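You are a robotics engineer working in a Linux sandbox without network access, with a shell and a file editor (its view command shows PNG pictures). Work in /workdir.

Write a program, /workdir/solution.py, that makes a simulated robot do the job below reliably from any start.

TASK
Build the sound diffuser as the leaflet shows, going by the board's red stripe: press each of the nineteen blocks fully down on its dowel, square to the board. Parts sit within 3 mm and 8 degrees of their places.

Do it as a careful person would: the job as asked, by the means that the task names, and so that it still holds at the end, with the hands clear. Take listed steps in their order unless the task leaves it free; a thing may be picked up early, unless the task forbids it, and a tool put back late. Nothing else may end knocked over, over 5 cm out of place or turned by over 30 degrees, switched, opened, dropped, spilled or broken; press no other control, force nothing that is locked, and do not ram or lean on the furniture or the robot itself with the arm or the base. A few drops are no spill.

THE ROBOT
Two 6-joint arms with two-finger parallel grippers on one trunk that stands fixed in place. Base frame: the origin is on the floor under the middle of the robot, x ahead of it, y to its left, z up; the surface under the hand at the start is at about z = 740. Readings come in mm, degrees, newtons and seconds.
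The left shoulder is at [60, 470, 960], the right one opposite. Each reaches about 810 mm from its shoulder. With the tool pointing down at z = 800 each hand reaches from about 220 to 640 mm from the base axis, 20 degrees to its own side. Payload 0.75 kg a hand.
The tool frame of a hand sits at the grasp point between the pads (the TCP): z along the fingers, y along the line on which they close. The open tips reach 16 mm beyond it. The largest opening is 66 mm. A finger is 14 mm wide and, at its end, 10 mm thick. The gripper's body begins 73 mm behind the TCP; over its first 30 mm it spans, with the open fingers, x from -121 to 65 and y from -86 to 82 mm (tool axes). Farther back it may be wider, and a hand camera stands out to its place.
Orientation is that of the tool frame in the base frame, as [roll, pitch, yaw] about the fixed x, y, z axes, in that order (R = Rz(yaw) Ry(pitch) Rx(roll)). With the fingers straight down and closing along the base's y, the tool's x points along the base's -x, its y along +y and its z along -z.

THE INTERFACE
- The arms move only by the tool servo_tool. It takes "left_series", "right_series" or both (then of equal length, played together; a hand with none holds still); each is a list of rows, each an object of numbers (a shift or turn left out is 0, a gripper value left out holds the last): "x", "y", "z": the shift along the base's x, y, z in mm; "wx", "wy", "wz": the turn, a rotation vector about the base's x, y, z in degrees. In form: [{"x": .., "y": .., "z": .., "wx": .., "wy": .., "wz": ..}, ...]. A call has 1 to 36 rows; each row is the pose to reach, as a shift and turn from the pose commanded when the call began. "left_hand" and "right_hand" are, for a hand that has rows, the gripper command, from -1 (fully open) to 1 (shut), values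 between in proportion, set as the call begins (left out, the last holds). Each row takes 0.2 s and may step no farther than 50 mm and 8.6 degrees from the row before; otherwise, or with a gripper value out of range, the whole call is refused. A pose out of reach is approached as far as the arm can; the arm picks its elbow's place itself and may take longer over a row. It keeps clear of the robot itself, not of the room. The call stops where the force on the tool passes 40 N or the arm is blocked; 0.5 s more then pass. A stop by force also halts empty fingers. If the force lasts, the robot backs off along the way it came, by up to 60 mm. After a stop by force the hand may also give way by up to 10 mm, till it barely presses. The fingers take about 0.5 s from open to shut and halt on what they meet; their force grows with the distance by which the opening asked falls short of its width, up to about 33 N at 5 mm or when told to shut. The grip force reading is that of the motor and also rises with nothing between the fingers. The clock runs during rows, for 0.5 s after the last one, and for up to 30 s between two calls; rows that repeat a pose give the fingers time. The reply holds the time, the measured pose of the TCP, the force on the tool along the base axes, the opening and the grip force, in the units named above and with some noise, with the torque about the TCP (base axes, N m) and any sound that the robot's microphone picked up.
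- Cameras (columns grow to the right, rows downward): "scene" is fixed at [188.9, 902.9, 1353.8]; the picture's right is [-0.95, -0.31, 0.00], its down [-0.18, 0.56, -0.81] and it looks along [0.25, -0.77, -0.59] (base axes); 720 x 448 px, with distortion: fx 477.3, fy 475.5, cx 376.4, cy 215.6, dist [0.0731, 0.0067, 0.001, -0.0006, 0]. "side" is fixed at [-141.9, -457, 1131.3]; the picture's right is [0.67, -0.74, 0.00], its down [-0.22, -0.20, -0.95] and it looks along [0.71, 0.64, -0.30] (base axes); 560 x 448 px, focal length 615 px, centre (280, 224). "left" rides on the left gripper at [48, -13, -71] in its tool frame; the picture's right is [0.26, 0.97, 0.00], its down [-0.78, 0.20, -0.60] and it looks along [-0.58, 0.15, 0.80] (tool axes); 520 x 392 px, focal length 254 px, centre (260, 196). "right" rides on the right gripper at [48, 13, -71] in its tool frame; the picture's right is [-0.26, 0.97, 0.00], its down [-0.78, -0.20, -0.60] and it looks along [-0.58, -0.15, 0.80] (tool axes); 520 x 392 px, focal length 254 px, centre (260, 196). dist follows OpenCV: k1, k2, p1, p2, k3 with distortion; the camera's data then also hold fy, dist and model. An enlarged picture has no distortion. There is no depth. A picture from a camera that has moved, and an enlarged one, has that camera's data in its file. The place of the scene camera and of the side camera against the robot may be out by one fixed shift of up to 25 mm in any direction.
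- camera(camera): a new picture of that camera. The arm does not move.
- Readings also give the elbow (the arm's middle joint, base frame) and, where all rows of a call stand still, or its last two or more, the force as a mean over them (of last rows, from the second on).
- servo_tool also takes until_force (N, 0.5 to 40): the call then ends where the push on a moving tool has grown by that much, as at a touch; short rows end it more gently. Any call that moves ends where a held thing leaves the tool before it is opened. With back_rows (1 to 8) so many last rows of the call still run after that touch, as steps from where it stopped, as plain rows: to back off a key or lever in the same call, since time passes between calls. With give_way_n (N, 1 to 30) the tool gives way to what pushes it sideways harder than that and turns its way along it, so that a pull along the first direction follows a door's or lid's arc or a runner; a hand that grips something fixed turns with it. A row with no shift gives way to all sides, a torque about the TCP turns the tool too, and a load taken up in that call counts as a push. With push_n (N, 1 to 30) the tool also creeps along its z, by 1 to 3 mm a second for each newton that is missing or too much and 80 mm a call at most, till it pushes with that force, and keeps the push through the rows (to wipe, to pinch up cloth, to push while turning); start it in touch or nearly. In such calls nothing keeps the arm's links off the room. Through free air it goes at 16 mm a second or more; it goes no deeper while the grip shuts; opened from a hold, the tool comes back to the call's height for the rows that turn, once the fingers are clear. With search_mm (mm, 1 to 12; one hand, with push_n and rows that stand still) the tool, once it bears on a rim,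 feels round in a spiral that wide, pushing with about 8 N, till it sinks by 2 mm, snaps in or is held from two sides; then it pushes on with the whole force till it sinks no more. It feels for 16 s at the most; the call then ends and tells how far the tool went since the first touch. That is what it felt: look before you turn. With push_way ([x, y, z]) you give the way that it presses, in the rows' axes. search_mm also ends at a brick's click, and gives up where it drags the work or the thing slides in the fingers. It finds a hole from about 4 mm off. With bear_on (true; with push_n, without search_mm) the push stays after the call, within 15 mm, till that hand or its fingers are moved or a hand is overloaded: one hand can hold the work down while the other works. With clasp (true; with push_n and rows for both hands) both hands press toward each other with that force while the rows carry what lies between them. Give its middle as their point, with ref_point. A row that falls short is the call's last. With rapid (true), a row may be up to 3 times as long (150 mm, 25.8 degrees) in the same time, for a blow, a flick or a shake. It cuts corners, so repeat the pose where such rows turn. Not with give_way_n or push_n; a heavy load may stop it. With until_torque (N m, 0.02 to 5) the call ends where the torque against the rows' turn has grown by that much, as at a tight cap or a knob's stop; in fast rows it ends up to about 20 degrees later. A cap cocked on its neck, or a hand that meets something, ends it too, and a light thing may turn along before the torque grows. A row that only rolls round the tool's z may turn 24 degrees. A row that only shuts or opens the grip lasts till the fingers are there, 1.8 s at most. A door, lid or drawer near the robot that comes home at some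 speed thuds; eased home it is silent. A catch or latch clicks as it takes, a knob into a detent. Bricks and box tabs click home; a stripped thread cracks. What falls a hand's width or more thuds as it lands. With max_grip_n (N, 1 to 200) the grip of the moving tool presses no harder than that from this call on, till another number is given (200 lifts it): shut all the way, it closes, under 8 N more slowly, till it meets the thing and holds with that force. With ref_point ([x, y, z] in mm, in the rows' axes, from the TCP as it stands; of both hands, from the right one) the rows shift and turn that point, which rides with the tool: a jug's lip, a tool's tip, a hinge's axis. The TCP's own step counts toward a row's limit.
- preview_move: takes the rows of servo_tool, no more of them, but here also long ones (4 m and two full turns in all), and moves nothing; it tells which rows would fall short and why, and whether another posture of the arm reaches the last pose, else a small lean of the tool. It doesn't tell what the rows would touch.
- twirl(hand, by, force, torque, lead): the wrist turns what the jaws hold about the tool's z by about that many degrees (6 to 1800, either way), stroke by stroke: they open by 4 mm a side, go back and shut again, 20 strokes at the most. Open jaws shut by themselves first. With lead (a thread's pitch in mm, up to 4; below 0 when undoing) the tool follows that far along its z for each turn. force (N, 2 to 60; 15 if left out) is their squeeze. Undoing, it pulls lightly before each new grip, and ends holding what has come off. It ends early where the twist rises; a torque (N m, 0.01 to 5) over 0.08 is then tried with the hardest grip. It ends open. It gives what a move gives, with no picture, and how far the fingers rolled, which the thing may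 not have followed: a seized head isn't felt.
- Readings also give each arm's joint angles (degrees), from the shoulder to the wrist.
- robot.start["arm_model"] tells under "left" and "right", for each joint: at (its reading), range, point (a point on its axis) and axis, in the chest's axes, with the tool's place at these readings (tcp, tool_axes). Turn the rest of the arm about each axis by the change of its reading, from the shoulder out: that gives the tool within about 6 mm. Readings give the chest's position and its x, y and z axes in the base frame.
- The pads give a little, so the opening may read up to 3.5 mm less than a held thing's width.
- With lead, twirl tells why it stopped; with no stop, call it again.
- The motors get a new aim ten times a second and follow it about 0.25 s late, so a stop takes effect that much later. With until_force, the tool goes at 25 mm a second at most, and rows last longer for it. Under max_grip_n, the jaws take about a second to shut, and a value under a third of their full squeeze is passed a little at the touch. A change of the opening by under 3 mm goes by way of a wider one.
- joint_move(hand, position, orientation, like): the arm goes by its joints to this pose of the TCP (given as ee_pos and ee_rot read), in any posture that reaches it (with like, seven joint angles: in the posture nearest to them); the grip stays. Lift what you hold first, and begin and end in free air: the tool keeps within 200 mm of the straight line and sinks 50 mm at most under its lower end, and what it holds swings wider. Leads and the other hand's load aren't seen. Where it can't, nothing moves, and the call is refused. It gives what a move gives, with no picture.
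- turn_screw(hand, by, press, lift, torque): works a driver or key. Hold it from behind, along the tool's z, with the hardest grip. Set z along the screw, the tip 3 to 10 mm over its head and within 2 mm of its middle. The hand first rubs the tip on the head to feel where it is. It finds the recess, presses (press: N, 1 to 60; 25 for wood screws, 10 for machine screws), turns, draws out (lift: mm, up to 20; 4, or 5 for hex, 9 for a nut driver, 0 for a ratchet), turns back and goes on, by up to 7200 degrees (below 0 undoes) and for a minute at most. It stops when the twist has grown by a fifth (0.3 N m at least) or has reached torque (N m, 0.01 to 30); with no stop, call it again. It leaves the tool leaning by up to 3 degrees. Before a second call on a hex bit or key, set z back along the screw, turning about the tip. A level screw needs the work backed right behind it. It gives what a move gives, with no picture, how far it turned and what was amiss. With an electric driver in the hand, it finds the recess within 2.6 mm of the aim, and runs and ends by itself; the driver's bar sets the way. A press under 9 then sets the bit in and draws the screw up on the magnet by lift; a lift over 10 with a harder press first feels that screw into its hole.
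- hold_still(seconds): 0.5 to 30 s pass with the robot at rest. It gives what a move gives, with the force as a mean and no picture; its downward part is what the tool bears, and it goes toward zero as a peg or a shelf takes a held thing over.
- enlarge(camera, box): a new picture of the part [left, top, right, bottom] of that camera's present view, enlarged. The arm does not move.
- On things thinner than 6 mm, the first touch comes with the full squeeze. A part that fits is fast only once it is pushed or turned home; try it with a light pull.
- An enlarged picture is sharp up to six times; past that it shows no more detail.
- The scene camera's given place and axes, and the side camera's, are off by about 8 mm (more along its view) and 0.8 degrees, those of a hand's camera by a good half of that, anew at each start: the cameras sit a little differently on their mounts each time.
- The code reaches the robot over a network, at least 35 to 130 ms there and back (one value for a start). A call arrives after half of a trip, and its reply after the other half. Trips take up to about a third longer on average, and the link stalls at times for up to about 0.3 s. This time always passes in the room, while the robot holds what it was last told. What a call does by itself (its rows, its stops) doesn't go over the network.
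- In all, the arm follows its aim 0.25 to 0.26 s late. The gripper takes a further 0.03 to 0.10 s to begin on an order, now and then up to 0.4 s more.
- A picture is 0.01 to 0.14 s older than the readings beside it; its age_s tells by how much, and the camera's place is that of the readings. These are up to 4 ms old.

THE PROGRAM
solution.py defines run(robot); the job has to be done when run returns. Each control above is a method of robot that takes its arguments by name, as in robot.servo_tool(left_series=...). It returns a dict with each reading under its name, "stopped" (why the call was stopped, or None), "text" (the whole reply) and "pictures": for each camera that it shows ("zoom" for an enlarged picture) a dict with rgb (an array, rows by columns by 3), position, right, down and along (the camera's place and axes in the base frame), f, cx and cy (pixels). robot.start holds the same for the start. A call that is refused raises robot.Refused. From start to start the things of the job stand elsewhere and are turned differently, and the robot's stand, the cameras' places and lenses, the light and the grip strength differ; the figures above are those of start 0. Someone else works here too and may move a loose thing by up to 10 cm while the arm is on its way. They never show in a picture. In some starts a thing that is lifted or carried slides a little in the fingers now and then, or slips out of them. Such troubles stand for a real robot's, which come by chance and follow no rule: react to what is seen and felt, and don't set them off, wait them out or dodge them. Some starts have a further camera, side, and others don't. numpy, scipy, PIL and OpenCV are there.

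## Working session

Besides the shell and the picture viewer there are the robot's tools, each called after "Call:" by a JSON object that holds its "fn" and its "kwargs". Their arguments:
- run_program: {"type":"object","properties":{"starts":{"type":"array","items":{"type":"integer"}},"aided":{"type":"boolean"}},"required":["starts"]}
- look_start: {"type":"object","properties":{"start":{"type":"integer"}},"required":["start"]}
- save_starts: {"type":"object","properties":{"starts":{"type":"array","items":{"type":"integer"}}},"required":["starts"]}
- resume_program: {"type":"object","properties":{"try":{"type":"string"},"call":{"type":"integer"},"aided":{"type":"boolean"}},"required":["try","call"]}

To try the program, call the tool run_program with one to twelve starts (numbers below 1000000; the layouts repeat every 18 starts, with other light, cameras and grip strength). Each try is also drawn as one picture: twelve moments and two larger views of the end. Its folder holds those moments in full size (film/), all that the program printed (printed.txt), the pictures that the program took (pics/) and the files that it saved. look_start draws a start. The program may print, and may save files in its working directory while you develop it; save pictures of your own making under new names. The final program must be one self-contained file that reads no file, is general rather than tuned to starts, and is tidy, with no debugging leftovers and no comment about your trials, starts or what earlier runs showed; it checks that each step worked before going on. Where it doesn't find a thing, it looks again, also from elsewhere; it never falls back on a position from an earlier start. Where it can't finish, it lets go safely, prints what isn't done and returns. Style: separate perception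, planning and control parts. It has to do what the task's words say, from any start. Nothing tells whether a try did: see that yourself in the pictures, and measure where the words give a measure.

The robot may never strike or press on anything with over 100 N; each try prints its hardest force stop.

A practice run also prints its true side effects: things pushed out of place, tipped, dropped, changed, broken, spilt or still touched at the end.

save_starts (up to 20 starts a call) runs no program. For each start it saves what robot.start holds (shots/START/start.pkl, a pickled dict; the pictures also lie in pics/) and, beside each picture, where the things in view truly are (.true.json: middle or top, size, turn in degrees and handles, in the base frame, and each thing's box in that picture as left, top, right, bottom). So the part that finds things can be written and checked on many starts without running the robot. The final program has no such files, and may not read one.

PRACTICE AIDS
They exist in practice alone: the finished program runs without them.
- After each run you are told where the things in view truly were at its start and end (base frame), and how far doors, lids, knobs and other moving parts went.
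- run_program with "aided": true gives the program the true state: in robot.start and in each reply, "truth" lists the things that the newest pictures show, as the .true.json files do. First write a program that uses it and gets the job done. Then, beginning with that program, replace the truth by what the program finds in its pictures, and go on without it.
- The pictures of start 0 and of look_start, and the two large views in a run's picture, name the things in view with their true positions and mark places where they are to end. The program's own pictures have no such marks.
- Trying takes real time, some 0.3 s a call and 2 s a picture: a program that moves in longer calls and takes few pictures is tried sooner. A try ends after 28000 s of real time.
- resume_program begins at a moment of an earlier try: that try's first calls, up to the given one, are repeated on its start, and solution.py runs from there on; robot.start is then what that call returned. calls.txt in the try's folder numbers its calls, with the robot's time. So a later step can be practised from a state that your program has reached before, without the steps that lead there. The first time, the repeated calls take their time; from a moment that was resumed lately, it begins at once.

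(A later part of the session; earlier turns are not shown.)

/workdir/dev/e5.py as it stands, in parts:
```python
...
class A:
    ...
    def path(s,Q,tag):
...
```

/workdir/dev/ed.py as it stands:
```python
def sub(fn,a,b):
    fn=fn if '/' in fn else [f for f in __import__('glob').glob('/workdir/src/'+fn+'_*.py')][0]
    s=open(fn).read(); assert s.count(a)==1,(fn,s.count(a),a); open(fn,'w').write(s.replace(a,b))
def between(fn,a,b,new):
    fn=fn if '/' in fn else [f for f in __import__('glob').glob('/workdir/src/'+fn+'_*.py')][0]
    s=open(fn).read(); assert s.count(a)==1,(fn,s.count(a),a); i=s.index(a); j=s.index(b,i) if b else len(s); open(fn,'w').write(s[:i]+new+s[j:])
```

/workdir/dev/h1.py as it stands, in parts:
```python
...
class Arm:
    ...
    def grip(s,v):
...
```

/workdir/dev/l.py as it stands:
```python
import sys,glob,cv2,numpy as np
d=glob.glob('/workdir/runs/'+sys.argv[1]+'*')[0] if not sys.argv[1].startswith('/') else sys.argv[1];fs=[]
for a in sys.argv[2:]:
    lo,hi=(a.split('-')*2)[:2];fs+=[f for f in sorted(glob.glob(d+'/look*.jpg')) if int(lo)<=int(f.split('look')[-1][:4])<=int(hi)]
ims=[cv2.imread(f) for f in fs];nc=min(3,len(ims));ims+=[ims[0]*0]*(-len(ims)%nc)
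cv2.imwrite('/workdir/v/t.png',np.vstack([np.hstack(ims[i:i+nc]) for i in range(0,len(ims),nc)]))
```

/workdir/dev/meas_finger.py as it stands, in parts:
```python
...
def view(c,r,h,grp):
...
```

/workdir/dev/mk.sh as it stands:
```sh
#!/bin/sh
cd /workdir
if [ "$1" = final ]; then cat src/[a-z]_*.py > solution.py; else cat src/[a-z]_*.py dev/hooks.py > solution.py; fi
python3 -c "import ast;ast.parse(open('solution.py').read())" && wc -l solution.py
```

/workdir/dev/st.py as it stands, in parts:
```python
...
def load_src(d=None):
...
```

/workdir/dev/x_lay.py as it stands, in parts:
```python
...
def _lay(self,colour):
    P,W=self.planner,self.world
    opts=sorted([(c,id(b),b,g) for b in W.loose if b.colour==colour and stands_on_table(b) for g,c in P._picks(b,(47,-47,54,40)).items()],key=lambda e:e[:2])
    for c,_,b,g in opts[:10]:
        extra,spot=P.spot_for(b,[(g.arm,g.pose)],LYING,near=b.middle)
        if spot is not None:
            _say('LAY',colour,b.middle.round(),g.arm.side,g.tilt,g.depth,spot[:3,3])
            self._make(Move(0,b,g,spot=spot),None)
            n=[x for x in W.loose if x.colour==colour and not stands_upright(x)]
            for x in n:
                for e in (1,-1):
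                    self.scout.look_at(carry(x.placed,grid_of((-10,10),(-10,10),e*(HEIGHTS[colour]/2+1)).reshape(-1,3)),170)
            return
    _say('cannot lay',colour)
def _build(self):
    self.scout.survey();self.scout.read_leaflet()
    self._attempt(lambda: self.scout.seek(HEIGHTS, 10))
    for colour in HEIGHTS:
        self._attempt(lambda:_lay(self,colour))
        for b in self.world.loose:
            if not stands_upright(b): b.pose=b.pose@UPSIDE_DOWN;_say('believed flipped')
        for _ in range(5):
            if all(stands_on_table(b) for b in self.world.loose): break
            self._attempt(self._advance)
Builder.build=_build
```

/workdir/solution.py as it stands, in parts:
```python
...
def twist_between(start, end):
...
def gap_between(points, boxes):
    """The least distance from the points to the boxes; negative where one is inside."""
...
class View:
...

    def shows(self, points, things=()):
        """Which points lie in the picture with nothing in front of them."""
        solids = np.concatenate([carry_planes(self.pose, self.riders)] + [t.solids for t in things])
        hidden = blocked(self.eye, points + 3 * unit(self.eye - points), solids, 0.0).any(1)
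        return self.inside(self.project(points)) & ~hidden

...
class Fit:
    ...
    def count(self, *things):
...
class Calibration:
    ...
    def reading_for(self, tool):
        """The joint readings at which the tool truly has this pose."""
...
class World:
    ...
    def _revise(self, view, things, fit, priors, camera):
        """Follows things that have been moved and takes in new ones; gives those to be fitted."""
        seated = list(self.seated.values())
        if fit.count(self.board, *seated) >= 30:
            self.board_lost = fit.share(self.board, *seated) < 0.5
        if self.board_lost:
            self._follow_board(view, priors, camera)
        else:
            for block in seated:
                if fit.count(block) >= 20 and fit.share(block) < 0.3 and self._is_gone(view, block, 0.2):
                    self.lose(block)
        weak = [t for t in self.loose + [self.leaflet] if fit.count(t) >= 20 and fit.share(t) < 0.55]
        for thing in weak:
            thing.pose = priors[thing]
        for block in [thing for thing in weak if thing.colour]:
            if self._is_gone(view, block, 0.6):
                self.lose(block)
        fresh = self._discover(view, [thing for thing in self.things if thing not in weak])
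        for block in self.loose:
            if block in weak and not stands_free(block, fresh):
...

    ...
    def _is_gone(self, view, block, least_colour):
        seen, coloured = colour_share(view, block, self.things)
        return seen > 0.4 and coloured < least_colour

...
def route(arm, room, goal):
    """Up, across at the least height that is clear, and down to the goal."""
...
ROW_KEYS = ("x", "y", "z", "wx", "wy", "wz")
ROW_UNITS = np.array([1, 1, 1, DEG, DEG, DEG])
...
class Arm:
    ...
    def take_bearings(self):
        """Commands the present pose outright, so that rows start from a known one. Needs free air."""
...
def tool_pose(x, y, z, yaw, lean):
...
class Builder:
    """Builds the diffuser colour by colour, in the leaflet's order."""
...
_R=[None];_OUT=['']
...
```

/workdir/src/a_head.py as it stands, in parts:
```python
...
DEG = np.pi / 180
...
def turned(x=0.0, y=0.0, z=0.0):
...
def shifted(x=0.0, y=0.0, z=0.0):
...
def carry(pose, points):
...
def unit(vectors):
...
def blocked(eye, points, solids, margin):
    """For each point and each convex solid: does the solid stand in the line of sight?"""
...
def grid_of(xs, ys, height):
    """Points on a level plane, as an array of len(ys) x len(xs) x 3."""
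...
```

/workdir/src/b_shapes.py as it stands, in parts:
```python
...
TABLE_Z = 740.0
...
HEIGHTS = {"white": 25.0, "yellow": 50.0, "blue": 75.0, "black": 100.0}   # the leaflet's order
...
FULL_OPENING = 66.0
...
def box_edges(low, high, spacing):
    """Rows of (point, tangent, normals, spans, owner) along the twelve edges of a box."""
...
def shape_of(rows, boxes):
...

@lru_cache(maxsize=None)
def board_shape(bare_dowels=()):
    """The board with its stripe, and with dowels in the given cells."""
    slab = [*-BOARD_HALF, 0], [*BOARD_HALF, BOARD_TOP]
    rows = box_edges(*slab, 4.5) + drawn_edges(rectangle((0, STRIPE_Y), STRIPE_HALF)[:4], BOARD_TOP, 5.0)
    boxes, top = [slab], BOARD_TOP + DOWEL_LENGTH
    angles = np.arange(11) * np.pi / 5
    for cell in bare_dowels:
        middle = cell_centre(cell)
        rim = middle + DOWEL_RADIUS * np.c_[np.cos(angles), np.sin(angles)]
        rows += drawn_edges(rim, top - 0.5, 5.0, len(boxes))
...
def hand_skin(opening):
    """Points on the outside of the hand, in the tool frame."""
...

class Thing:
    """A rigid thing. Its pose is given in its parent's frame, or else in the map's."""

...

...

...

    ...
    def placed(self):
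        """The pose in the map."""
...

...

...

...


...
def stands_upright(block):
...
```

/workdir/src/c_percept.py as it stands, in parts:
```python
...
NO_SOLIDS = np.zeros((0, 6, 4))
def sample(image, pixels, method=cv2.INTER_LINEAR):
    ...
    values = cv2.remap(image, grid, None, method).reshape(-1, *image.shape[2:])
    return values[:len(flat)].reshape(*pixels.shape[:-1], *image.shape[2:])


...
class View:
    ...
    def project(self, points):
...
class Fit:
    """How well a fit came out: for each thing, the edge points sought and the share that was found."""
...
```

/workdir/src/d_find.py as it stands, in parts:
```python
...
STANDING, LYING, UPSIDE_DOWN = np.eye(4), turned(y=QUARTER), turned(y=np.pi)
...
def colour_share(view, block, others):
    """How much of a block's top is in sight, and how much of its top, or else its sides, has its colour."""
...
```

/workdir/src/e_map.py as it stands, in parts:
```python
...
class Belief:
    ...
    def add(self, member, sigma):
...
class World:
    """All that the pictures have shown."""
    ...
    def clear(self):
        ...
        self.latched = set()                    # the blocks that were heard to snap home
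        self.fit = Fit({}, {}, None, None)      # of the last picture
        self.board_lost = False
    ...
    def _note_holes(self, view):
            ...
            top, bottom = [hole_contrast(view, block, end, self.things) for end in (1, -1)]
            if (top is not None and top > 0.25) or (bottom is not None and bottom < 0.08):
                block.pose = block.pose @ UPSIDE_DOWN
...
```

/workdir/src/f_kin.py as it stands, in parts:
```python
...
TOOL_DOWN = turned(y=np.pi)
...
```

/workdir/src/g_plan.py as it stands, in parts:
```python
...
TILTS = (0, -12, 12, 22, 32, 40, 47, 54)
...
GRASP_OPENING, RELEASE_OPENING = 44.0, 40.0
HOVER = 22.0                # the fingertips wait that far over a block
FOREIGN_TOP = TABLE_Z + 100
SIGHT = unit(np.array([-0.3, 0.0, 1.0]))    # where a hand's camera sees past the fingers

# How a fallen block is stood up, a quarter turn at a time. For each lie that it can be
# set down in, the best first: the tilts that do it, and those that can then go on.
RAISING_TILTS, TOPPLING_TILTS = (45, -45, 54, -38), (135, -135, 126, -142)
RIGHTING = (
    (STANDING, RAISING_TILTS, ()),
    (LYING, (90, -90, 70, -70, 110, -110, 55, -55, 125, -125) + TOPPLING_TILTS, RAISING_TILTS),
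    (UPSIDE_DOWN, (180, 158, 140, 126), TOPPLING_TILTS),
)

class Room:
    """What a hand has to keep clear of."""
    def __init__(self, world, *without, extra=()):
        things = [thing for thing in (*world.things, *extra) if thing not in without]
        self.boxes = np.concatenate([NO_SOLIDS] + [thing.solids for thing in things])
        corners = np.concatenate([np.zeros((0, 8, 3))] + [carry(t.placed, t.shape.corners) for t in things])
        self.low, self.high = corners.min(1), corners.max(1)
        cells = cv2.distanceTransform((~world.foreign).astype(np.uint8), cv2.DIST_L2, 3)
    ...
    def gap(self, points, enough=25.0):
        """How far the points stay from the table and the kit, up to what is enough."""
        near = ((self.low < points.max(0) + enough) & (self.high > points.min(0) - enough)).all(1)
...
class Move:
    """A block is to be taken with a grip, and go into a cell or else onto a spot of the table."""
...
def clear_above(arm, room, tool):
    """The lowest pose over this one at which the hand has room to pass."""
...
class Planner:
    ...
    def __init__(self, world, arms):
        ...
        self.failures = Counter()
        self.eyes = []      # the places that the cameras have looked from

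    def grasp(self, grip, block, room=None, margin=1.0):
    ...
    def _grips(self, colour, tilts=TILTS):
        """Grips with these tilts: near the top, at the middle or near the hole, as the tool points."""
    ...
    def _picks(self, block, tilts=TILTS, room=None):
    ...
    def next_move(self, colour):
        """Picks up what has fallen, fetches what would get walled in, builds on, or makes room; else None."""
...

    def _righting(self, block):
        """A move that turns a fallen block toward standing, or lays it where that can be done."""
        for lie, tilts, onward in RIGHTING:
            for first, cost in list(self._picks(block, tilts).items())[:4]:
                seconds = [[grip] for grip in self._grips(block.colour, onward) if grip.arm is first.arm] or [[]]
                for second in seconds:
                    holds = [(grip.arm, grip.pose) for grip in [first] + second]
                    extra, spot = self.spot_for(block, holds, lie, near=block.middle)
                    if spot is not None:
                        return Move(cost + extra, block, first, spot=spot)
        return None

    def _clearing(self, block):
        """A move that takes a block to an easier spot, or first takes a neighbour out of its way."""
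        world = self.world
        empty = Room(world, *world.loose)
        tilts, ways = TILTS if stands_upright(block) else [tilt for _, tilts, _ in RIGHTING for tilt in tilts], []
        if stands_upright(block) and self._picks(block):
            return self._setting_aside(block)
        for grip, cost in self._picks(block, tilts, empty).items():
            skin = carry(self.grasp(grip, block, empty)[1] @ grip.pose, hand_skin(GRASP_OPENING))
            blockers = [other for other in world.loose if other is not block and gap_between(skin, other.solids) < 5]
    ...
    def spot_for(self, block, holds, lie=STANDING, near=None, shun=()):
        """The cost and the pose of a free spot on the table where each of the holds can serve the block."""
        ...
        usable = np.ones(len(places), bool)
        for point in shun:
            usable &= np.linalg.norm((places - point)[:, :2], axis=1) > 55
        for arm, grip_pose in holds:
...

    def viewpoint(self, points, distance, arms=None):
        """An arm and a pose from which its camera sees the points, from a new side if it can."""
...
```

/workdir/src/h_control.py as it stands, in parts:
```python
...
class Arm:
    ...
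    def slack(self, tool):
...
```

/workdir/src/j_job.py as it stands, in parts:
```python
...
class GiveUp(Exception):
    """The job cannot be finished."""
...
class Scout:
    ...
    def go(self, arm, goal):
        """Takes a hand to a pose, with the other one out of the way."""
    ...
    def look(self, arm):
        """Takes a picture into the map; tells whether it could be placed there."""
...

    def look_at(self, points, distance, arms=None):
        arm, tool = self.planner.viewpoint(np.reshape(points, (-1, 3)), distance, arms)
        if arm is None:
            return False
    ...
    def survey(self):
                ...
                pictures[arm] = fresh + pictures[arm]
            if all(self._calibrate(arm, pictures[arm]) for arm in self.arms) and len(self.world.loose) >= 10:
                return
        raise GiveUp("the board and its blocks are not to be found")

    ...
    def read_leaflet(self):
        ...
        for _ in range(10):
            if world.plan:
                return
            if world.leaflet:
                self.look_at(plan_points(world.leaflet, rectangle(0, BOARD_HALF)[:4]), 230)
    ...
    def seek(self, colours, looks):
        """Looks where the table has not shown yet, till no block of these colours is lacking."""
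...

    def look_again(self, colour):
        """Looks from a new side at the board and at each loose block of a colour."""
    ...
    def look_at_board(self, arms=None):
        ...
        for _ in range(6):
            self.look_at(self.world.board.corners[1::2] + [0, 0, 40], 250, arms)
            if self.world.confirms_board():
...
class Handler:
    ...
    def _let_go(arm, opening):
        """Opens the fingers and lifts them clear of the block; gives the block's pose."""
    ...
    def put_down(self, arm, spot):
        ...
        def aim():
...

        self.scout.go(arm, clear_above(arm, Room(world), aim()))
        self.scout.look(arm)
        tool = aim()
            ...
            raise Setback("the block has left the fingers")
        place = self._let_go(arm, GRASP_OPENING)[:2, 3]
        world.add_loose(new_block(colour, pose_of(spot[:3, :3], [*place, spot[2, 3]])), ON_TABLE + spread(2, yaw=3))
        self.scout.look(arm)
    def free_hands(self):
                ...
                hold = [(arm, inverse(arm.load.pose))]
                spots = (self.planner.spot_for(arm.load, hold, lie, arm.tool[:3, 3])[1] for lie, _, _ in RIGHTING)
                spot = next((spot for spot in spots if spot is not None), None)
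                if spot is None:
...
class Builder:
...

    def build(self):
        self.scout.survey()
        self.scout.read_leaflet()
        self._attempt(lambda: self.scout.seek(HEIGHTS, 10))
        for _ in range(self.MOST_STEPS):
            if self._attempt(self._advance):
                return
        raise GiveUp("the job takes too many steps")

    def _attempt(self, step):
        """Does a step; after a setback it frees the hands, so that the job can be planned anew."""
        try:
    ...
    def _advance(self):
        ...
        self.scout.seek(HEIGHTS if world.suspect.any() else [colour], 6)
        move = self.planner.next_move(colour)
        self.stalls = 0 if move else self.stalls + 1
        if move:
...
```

View /workdir/v/t.png

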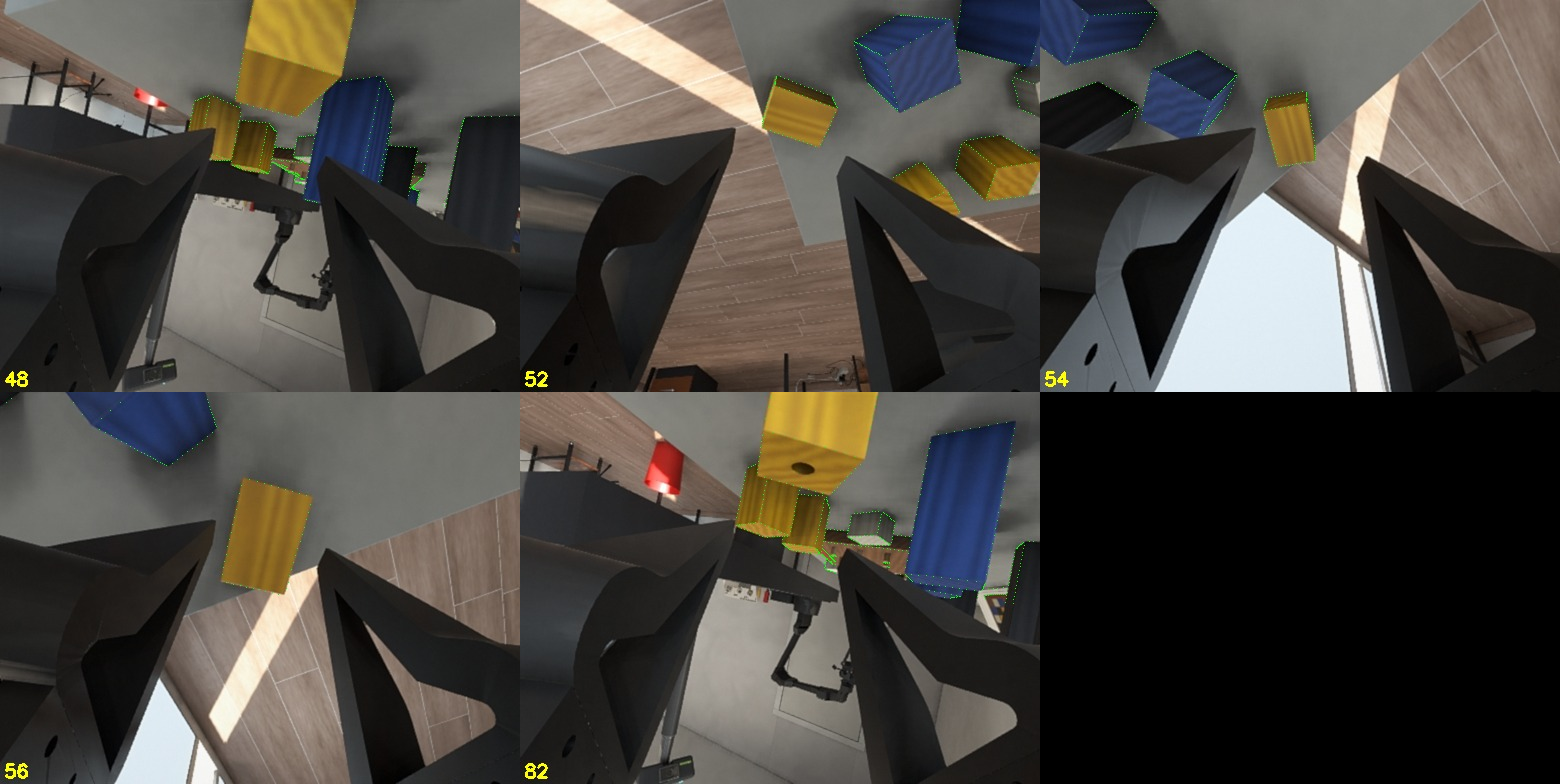

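```bash
cd /workdir && cat > /tmp/e2.py <<'EOF'
exec(open('/workdir/dev/ed.py').read())
sub('c','.reshape(*pixels.shape[:-1], *image.shape[2:])','.reshape(pixels.shape[:-1] + image.shape[2:])')
# --- the robot's body
sub('b','''class Thing:
''','''@lru_cache(maxsize=None)
def body_shape():
    """The platform that the arms stand on, and the foot of each arm."""
    boxes = [([-200, -640, 700], [174, 640, 836])]
    boxes += [([-20, y - 75, 836], [135, y + 75, 1000]) for y in (-470, 470)]
    return shape_of(box_edges(*boxes[0], 1000), boxes)


class Thing:
''')
sub('g','''        things = [thing for thing in (*world.things, *extra) if thing not in without]
        self.boxes = np.concatenate([NO_SOLIDS] + [thing.solids for thing in things])
        corners = np.concatenate([np.zeros((0, 8, 3))] + [carry(t.placed, t.shape.corners) for t in things])
''','''        things = [thing for thing in (BODY, *world.things, *extra) if thing not in without]
        self.boxes = np.concatenate([thing.solids for thing in things])
        corners = np.concatenate([carry(thing.placed, thing.shape.corners) for thing in things])
''')
sub('g','''"""How far the points stay from the table and the kit, up to''','''"""How far the points stay from the table, the kit and the robot's body, up to''')
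sub('g','''FOREIGN_TOP = TABLE_Z + 100
''','''FOREIGN_TOP = TABLE_Z + 100
BODY = Thing(body_shape(), np.eye(4))
''')
# --- righting
between('g','''# How a fallen block is stood up''','''class Room:''','''# A fallen block is stood up by a quarter turn at a time, with the tool leaning to either side.
RAISING_TILTS, TOPPLING_TILTS = (52, -38, 45), (-128, 142, -135)
CARRYING_TILTS = (90, -90, 70, -70, 110, -110, 55, -55, 125, -125, 180, -158, 158)


''')
between('g','''    def _righting(self, block):''','''    def _clearing(self, block):''','''    def _righting(self, block):
        """A move that turns a fallen block toward standing, or else carries it to where that can be done."""
        head_down = block.placed[2, 2] < -0.7
        lie, tilts = (UPSIDE_DOWN, TOPPLING_TILTS) if head_down else (LYING, RAISING_TILTS)
        if not self._picks(block, tilts):
            return self._laying(block, CARRYING_TILTS, lie, tilts)
        if head_down:
            return self._laying(block, tilts, LYING, RAISING_TILTS) or self._laying(block, tilts, LYING, (90,))
        return self._laying(block, tilts, STANDING, (12,))

    def _laying(self, block, tilts, lie, onward):
        """A move with one of the tilts to a spot where the block, in that lie, can be taken with an onward tilt."""
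        for (first, cost), tilt in itertools.product(list(self._picks(block, tilts).items())[:3], onward[:2]):
            second = min((grip for grip in self._grips(block.colour, [tilt]) if grip.arm is first.arm),
                         key=lambda grip: grip.depth)
            extra, spot = self.spot_for(block, [(grip.arm, grip.pose) for grip in (first, second)], lie, block.middle)
            if spot is not None:
                return Move(cost + extra, block, first, spot=spot)
        return None

''')
sub('g','''        tilts, ways = TILTS if stands_upright(block) else [tilt for _, tilts, _ in RIGHTING for tilt in tilts], []
''','''        tilts, ways = TILTS if stands_upright(block) else CARRYING_TILTS, []
''')
sub('j','''for lie, _, _ in RIGHTING)''','''
                         for lie in (STANDING, LYING, UPSIDE_DOWN))''')
sub('j','''arm.tool[:3, 3])[1] 
''','''arm.tool[:3, 3])[1]
''')
# --- spots and viewpoints that failed are not used again
sub('g','''        self.eyes = []      # the places that the cameras have looked from
''','''        self.bad_spots = []     # where a block could not be set down
        self.eyes = []          # the places that the cameras have looked from
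''')
sub('g','''        for point in shun:
''','''        for point in (*shun, *self.bad_spots[-4:]):
''')
sub('j','''        self.scout.go(arm, clear_above(arm, Room(world), aim()))
''','''        self.planner.bad_spots.append(spot[:3, 3])      # till the block is down
        self.scout.go(arm, clear_above(arm, Room(world), aim()))
''')
sub('j','''        place = self._let_go(arm, GRASP_OPENING)[:2, 3]
''','''        self.planner.bad_spots.pop()
        place = self._let_go(arm, GRASP_OPENING)[:2, 3]
''')
between('g','''    def viewpoint(self''',None,'''    def viewpoint(self, points, distance, arms=None, facing=(0, 0, 1)):
        """An arm and a pose from which its camera sees the points and a face among them, from a new side if it can."""
        room, target, best = Room(self.world), points.mean(0), (np.inf, None, None, None)
        for arm, lean, yaw, far in itertools.product(arms or self.arms, (-15, 0, 15, 30, 45), range(-180, 180, 30),
                                                     (1.0, 1.3)):
            turn = turned(z=yaw * DEG) @ turned(y=-lean * DEG) @ TOOL_DOWN
            eye = target - carry(turn, SIGHT) * distance * far
            tool = shifted(*eye - carry(turn, arm.mount[:3, 3])) @ turn
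            cost = 0.02 * abs(lean) + far + np.linalg.norm((tool - arm.tool)[:3, 3]) / 500
            cost += 1.5 * sum(np.exp(-np.linalg.norm(eye - old) / 60) for old in self.eyes[-12:])
            cost += 10 * max(0.6 - unit(eye - target) @ facing, 0)
            if cost > best[0] or tool[2, 3] < FOREIGN_TOP + 40 or arm.slack(tool) < 3:
                continue
            cost += 6 * blocked(eye, points + 3 * unit(eye - points), room.boxes, 0.0).any(1).mean()
            if cost < best[0] and room.gap(carry(tool, hand_skin(FULL_OPENING))) >= 25:
                best = cost, arm, tool, eye
        _, arm, tool, eye = best
        if arm:
            self.eyes.append(eye)
        return arm, tool
''')
sub('j','''    def look_at(self, points, distance, arms=None):
        arm, tool = self.planner.viewpoint(np.reshape(points, (-1, 3)), distance, arms)
''','''    def look_at(self, points, distance, **wishes):
        arm, tool = self.planner.viewpoint(np.reshape(points, (-1, 3)), distance, **wishes)
''')
sub('j',"[0, 0, 40], 250, arms)","[0, 0, 40], 250, arms=arms)")
sub('j','''    def look_again(self, colour):''','''    def look_for_holes(self):
        """Looks at the ends of the fallen blocks, till it shows which end has the hole."""
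        world = self.world
        for block, end in itertools.product(world.loose, (1, -1)):
            if block in world.loose and not stands_upright(block) and block not in world.hole_sought:
                face = carry(block.placed, grid_of((-9, 9), (-9, 9), end * HEIGHTS[block.colour] / 2))
                self.look_at(face, 220, facing=end * block.placed[:3, 2])
                if end < 0:
                    world.hole_sought.add(block)

    def look_again(self, colour):''')
sub('e','''        self.fit = Fit({}, {}, None, None)      # of''','''        self.hole_sought = set()                # the blocks whose ends have been looked at
        self.fit = Fit({}, {}, None, None)      # of''')
sub('e','''            if (top is not None and top > 0.25) or''','''            if top is not None or bottom is not None:
                self.hole_sought.add(block)
            if (top is not None and top > 0.25) or''')
sub('j','''        move = self.planner.next_move(colour)
''','''        self.scout.look_for_holes()
        move = self.planner.next_move(colour)
''')
# --- every stage is tried again after a setback
between('j','''    def build(self):''','''    def _attempt(self, step):''','''    def build(self):
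        for stage in (self.scout.survey, self.scout.read_leaflet, self._seek_all, self._advance):
            if not any(self._attempt(stage) for _ in range(self.MOST_STEPS)):
                raise GiveUp("the job takes too many steps")

    def _seek_all(self):
        self.scout.seek(HEIGHTS, 10)
        return True

''')
sub('j','''        """Does a step; after a setback it frees the hands, so that the job can be planned anew."""''',
'''        """Does a step, and tells whether its stage is finished. After a setback it frees the hands."""''')
sub('j','''and len(self.world.loose) >= 10:
                return
''','''and len(self.world.loose) >= 10:
                return True
''')
sub('j','''            if world.plan:
                return
''','''            if world.plan:
                return True
''')
L='/workdir/dev/x_lay.py'
between(L,"            n=[x for x","            return\n","")
sub(L,"(47,-47,54,40)","RAISING_TILTS")
sub(L,"if not stands_upright(b): b.pose","if not stands_upright(b): self.world.hole_sought.discard(b);b.pose")
sub(L,"        for _ in range(5):","        if colour in ('white','blue'): self.world.hole_sought|=set(self.world.loose);self.world._note_holes=lambda v:None\n        for _ in range(6):")
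sub(L,"            self._attempt(self._advance)","            self._attempt(self._advance);self.world.__dict__.pop('_note_holes',None)\n            if _==0: self.scout.look(self.scout.arms[1] if self.scout.arms[0] in self.scout.parked else self.scout.arms[0])")
sub(L,"self.world._note_holes=lambda v:None","self.world._note_holes=repr")
EOF
python3 /tmp/e2.py && dev/mk.sh && python3 dev/l.py 016_start118 125-138 41
```

```text
2572 solution.py
```

View /workdir/v/t.png

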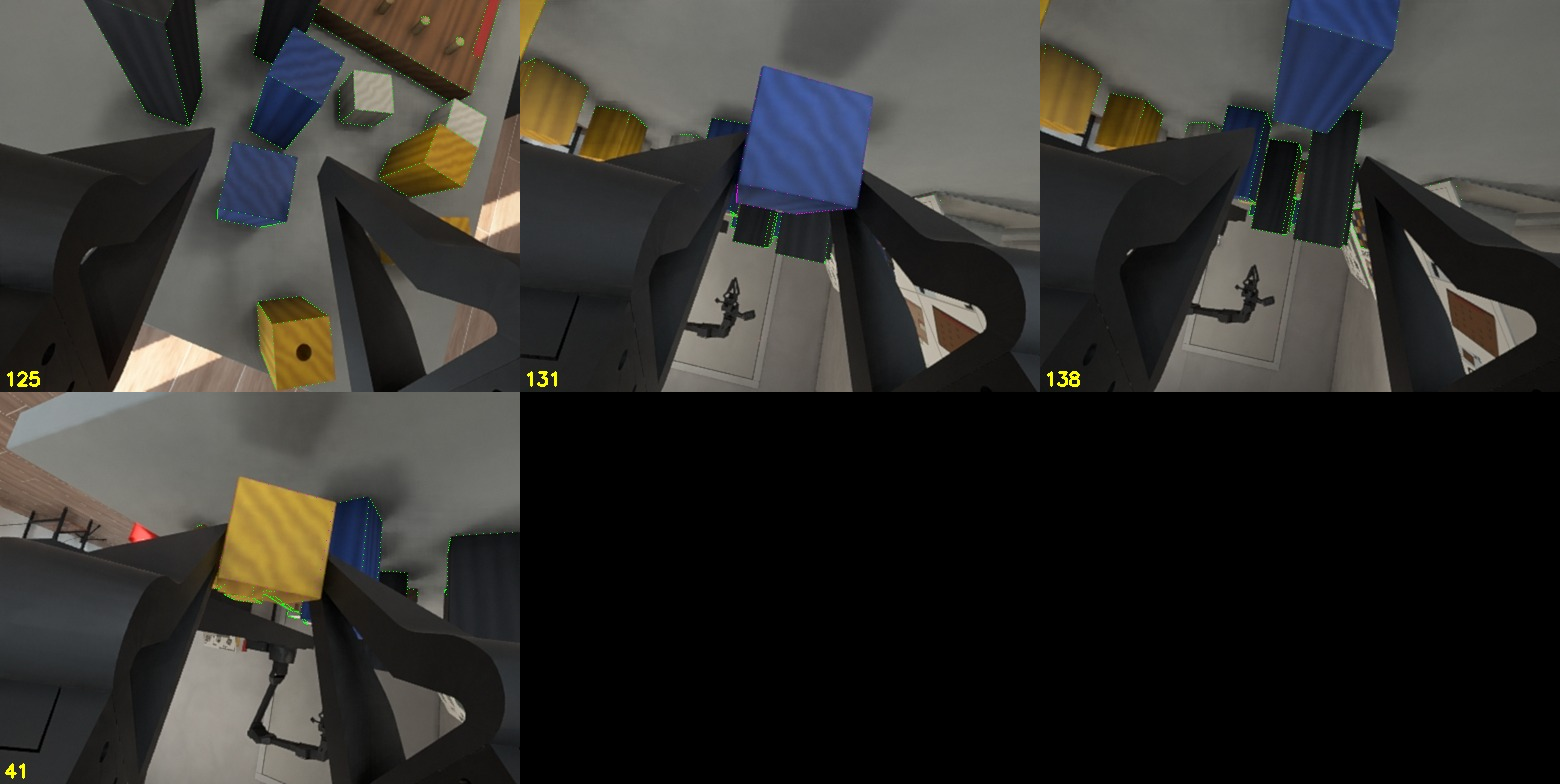

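```bash
cd /workdir && cat dev/replay.py; cat > /tmp/q.py <<'EOF'
exec(open('/workdir/dev/st.py').read());load_src('/workdir/runs/016_start118' if os.path.exists('/workdir/runs/016_start118/solution.py') else None)
print(os.listdir('/workdir/runs/016_start118')[:5], os.path.exists('/workdir/runs/016_start118/solution.py'))
EOF
python3 /tmp/q.py
```

```text
"""python3 dev/replay.py run [last call] [own]: feeds a log to the present source (or to the run's own)"""
import sys,glob,pickle,os,cv2
d=glob.glob('/workdir/runs/'+sys.argv[1]+'*')[0];last=int(sys.argv[2]) if len(sys.argv)>2 else 10**9
if 'own' in sys.argv: exec(compile(open(d+'/solution.py').read(),d+'/solution.py','exec'))
else:
    for _f in sorted(glob.glob('/workdir/src/[a-z]_*.py'))+['/workdir/dev/hooks.py']: exec(compile(open(_f).read(),_f,'exec'))
class End(BaseException): pass
class Replay:
    replay=True
    class Refused(Exception): pass
    def __init__(s): s.L=pickle.load(open(d+'/log.pkl','rb'));s.start=s.L[0][2];s.log=s.L[:1];s.t=0
    def __getattr__(s,n):
        def g(**k):
            i=len(s.log)
            hand=lambda k:[v for a,v in k.items() if a.endswith('_hand')]
            key=lambda n,k:n=='camera' or bool(hand(k))
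            if key(n,k):
                while i<len(s.L) and not (s.L[i][0]==n and bool(hand(s.L[i][1]))==bool(hand(k))) and s.L[i][0]!='camera': s.log.append(s.L[i]);i+=1
            if n!='camera' and i<len(s.L) and (s.L[i][0]!=n or (key(*s.L[i][:2]) and not key(n,k))): return dict([r for a,b,r in s.log if 'left_ee_pos' in r][-1],stopped=None,text='')
            if i>last or i>=len(s.L) or s.L[i][0]!=n: print('replay ends at',i,n);raise End
            r=dict(s.L[i][2]);s.log.append(s.L[i]);s.t=r.get('time_s',s.t)
            if 'pictures' in r: r['pictures']={c:dict(p,rgb=cv2.imdecode(p['rgb'],1)) for c,p in r['pictures'].items()}
            return r
        return g
    def save(s): pass
os.system('rm -rf /tmp/rp; mkdir /tmp/rp');_OUT[0]='/tmp/rp/'
def go():
    try: run(Replay())
    except End: pass
    return _S[0]
if __name__=='__main__' and 'nogo' not in sys.argv: S=go()
['film', 'look0026_009.jpg', 'look0125_032.jpg', 'state0082.pkl', 'state0067.pkl'] True
```

```bash
cd /workdir && cat > /tmp/q.py <<'EOF'
import sys
sys.argv=['x','016_start118','139','own','nogo']
exec(open('/workdir/dev/replay.py').read())
_g=World._is_gone
def g(self,view,block,l):
    r=_g(self,view,block,l);print('GONE?',block.colour,block.middle,view.eye,colour_share(view,block,self.things),view.project(block.middle),r);return r
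World._is_gone=g
go()
EOF
OMP_NUM_THREADS=1 python3 /tmp/q.py 2>&1 | grep "GONE\|replay"
```

```text
GONE? yellow [322.72 486.79 765.03] [459.82 733.88 832.01] (np.float64(1.0), np.float64(0.9765625)) [247.71 184.78] False
GONE? yellow [357.42 133.69 764.96] [508.99 716.61 833.97] (np.float64(1.0), np.float64(0.0)) [209.25 191.9 ] True
replay ends at 140 servo_tool
replay ends at 140 servo_tool
```

```bash
cd /workdir && cat > /tmp/e3.py <<'EOF'
exec(open('/workdir/dev/ed.py').read())
sub('c','''    def shows(self, points, things=()):''','''    def overlooks(self, thing):
        """Is the camera high enough over a thing to tell whether it is there?"""
        return unit(self.eye - thing.middle)[2] > 0.4

    def shows(self, points, things=()):''')
sub('e','''        if fit.count(self.board, *seated) >= 30:
''','''        if fit.count(self.board, *seated) >= 30 and view.overlooks(self.board):
''')
sub('e','''        return seen > 0.4 and coloured < least_colour''','''        return view.overlooks(block) and seen > 0.4 and coloured < least_colour''')
EOF
python3 /tmp/e3.py; cat > dev/x_probe.py <<'EOF'


def _probe(self,robot):
    import json
    S=self.scout;rng=np.random.default_rng(int(robot.start['left_ee_pos'][0]*10));out=[]
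    for a in S.arms: a.take_bearings()
    for a in S.arms:
        sg=1 if a.side=='left' else -1
        S.go(a,tool_pose(350,250*sg,980,0,0));room=Room(S.world);n=0
        while n<70:
            yaw=rng.uniform(-180,180);lean=rng.uniform(-58,58)
            T=tool_pose(rng.uniform(230,480),sg*rng.uniform(-100,750),rng.uniform(750,880),yaw,lean)
            g=room.gap(carry(T,hand_skin(44)),60)
            if a.slack(T)<0 or g<2: continue
            gb=gap_between(carry(T,hand_skin(44)),BODY.solids);J=a.calibration.reading_for(T)/DEG
            if gb>25 and J[2]<130 and J[4]<110 and rng.random()>0.03: continue
            R=route(a,room,T);R=[R[int(i)] for i in np.linspace(0,len(R)-1,min(36,len(R)))]
            rows=[dict(zip(ROW_KEYS,map(float,twist_between(a.command,p)/ROW_UNITS))) for p in R];n+=1
            try: t=robot.preview_move(**{a.side+'_series':rows})['text']
            except robot.Refused as e: t='REFUSED '+str(e)
            out.append((a.side,T.tolist(),gb,J.tolist(),[p.tolist() for p in R],t))
    json.dump(out,open('probe.json','w'))
_b0=Builder.build
def _b1(self): _probe(self,_R[0]._r);_b0(self)
Builder.build=_b1
EOF
dev/mk.sh && cat dev/x_lay.py dev/x_probe.py >> solution.py
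```

```text
2576 solution.py
```

Call:
{"fn": "run_program", "kwargs": {"starts": [103,118,1], "aided": true}}

```text
start 103: the program ran to its end; ended at 695 s after 387 calls; force stops 0; side effects: none; picture: runs/018_start103/film.png
truly, at the start (base frame, mm): diffuser board middle [427.0, 214.0, 755.0], turned -90.0 degrees; short diffuser block middle [389.0, 366.0, 752.0], turned -17.0 degrees; short diffuser block middle [329.0, 6.0, 752.0], turned -83.0 degrees; short diffuser block middle [312.0, 383.0, 752.0], turned 166.0 degrees; short diffuser block middle [308.0, -51.0, 752.0], turned 99.0 degrees; short diffuser block middle [273.0, 190.0, 752.0], turned 2.0 degrees; medium diffuser block middle [298.0, 515.0, 765.0], turned -155.0 degrees; medium diffuser block middle [388.0, 445.0, 765.0], turned -97.0 degrees; medium diffuser block middle [383.0, -151.0, 765.0], turned 22.0 degrees; medium diffuser block middle [301.0, 445.0, 765.0], turned 160.0 degrees; medium diffuser block middle [285.0, 123.0, 765.0], turned -68.0 degrees; long diffuser block middle [446.0, -140.0, 777.0], turned -120.0 degrees; long diffuser block middle [518.0, 37.0, 777.0], turned -169.0 degrees; long diffuser block middle [465.0, 575.0, 777.0], turned -167.0 degrees; long diffuser block middle [448.0, 71.0, 777.0], turned -85.0 degrees; long diffuser block middle [499.0, 452.0, 777.0], turned -111.0 degrees
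truly, at the end (base frame, mm): diffuser board middle [427.0, 214.0, 755.0], turned -90.0 degrees; short diffuser block middle [389.0, 366.0, 752.0], turned -17.0 degrees; short diffuser block middle [329.0, 6.0, 752.0], turned -83.0 degrees; short diffuser block middle [303.0, 586.0, 752.0], turned -3.0 degrees; short diffuser block middle [308.0, -51.0, 752.0], turned 99.0 degrees; short diffuser block middle [273.0, 190.0, 752.0], turned 2.0 degrees; medium diffuser block middle [298.0, 515.0, 765.0], turned -155.0 degrees; medium diffuser block middle [388.0, 445.0, 765.0], turned -97.0 degrees; medium diffuser block middle [383.0, -151.0, 765.0], turned 22.0 degrees; medium diffuser block middle [301.0, 445.0, 765.0], turned 160.0 degrees; medium diffuser block middle [642.0, 429.0, 765.0], turned 113.0 degrees; long diffuser block middle [446.0, -140.0, 777.0], turned -120.0 degrees; long diffuser block middle [518.0, 37.0, 777.0], turned -169.0 degrees; long diffuser block middle [522.0, 550.0, 777.0], turned -81.0 degrees; long diffuser block middle [448.0, 71.0, 777.0], turned -85.0 degrees; long diffuser block middle [499.0, 452.0, 777.0], turned -111.0 degrees

start 118: the program ran to its end; ended at 565 s after 333 calls; force stops 0; side effects: none; picture: runs/018_start118/film.png
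truly, at the start (base frame, mm): diffuser board middle [399.0, 287.0, 755.0], turned -91.0 degrees; short diffuser block middle [386.0, 443.0, 752.0], turned 114.0 degrees; short diffuser block middle [301.0, 32.0, 752.0], turned -82.0 degrees; short diffuser block middle [301.0, 427.0, 752.0], turned -91.0 degrees; short diffuser block middle [294.0, -88.0, 752.0], turned -137.0 degrees; short diffuser block middle [292.0, 143.0, 752.0], turned -65.0 degrees; medium diffuser block middle [364.0, 617.0, 765.0], turned 143.0 degrees; medium diffuser block middle [311.0, 539.0, 765.0], turned 115.0 degrees; medium diffuser block middle [375.0, -64.0, 765.0], turned -102.0 degrees; medium diffuser block middle [327.0, 480.0, 765.0], turned -94.0 degrees; medium diffuser block middle [362.0, 132.0, 765.0], turned -93.0 degrees; long diffuser block middle [457.0, -67.0, 777.0], turned -101.0 degrees; long diffuser block middle [506.0, 125.0, 777.0], turned 126.0 degrees; long diffuser block middle [442.0, 564.0, 777.0], turned 14.0 degrees; long diffuser block middle [368.0, 32.0, 777.0], turned -84.0 degrees; long diffuser block middle [445.0, 494.0, 777.0], turned -92.0 degrees
truly, at the end (base frame, mm): diffuser board middle [399.0, 287.0, 755.0], turned -91.0 degrees; short diffuser block middle [386.0, 443.0, 752.0], turned 114.0 degrees; short diffuser block middle [301.0, 32.0, 752.0], turned -82.0 degrees; short diffuser block middle [282.0, 604.0, 752.0], turned 93.0 degrees; short diffuser block middle [294.0, -88.0, 752.0], turned -137.0 degrees; short diffuser block middle [292.0, 143.0, 752.0], turned -65.0 degrees; medium diffuser block middle [565.0, 288.0, 765.0], turned -20.0 degrees; medium diffuser block middle [311.0, 539.0, 765.0], turned 115.0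 degrees; medium diffuser block middle [375.0, -64.0, 765.0], turned -102.0 degrees; medium diffuser block middle [327.0, 480.0, 765.0], turned -94.0 degrees; medium diffuser block middle [362.0, 132.0, 765.0], turned -93.0 degrees; long diffuser block middle [637.0, 545.0, 777.0], turned -142.0 degrees; long diffuser block middle [506.0, 125.0, 777.0], turned 126.0 degrees; long diffuser block middle [442.0, 564.0, 777.0], turned 14.0 degrees; long diffuser block middle [368.0, 32.0, 777.0], turned -84.0 degrees; long diffuser block middle [445.0, 494.0, 777.0], turned -92.0 degrees

start 1: the program ran to its end; ended at 841 s after 419 calls; force stops 0; side effects: none; picture: runs/018_start1/film.png
truly, at the start (base frame, mm): diffuser board middle [406.0, 220.0, 755.0], turned -90.0 degrees; short diffuser block middle [362.0, 379.0, 752.0], turned -76.0 degrees; short diffuser block middle [307.0, 9.0, 752.0], turned 156.0 degrees; short diffuser block middle [291.0, 362.0, 752.0], turned -97.0 degrees; short diffuser block middle [335.0, -72.0, 752.0], turned -88.0 degrees; short diffuser block middle [349.0, 81.0, 752.0], turned -81.0 degrees; medium diffuser block middle [346.0, 542.0, 765.0], turned 158.0 degrees; medium diffuser block middle [410.0, 479.0, 765.0], turned -91.0 degrees; medium diffuser block middle [306.0, -128.0, 765.0], turned -73.0 degrees; medium diffuser block middle [322.0, 445.0, 765.0], turned 15.0 degrees; medium diffuser block middle [491.0, 44.0, 765.0], turned -172.0 degrees; long diffuser block middle [391.0, -118.0, 777.0], turned -8.0 degrees; long diffuser block middle [590.0, 129.0, 777.0], turned 6.0 degrees; long diffuser block middle [478.0, 529.0, 777.0], turned 42.0 degrees; long diffuser block middle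 [430.0, -31.0, 777.0], turned -69.0 degrees; long diffuser block middle [536.0, 442.0, 777.0], turned -108.0 degrees
truly, at the end (base frame, mm): diffuser board middle [406.0, 220.0, 755.0], turned -90.0 degrees; short diffuser block middle [362.0, 379.0, 752.0], turned -76.0 degrees; short diffuser block middle [307.0, 9.0, 752.0], turned 156.0 degrees; short diffuser block middle [275.0, 571.0, 752.0], turned 84.0 degrees; short diffuser block middle [335.0, -72.0, 752.0], turned -88.0 degrees; short diffuser block middle [349.0, 81.0, 752.0], turned -81.0 degrees; medium diffuser block middle [346.0, 542.0, 765.0], turned 158.0 degrees; medium diffuser block middle [410.0, 479.0, 765.0], turned -91.0 degrees; medium diffuser block middle [299.0, -188.0, 765.0], turned -69.0 degrees; medium diffuser block middle [322.0, 445.0, 765.0], turned 15.0 degrees; medium diffuser block middle [491.0, 44.0, 765.0], turned -172.0 degrees; long diffuser block middle [571.0, -266.0, 777.0], turned -70.0 degrees; long diffuser block middle [590.0, 129.0, 777.0], turned 6.0 degrees; long diffuser block middle [478.0, 529.0, 777.0], turned 42.0 degrees; long diffuser block middle [430.0, -31.0, 777.0], turned -69.0 degrees; long diffuser block middle [536.0, 442.0, 777.0], turned -108.0 degrees
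```

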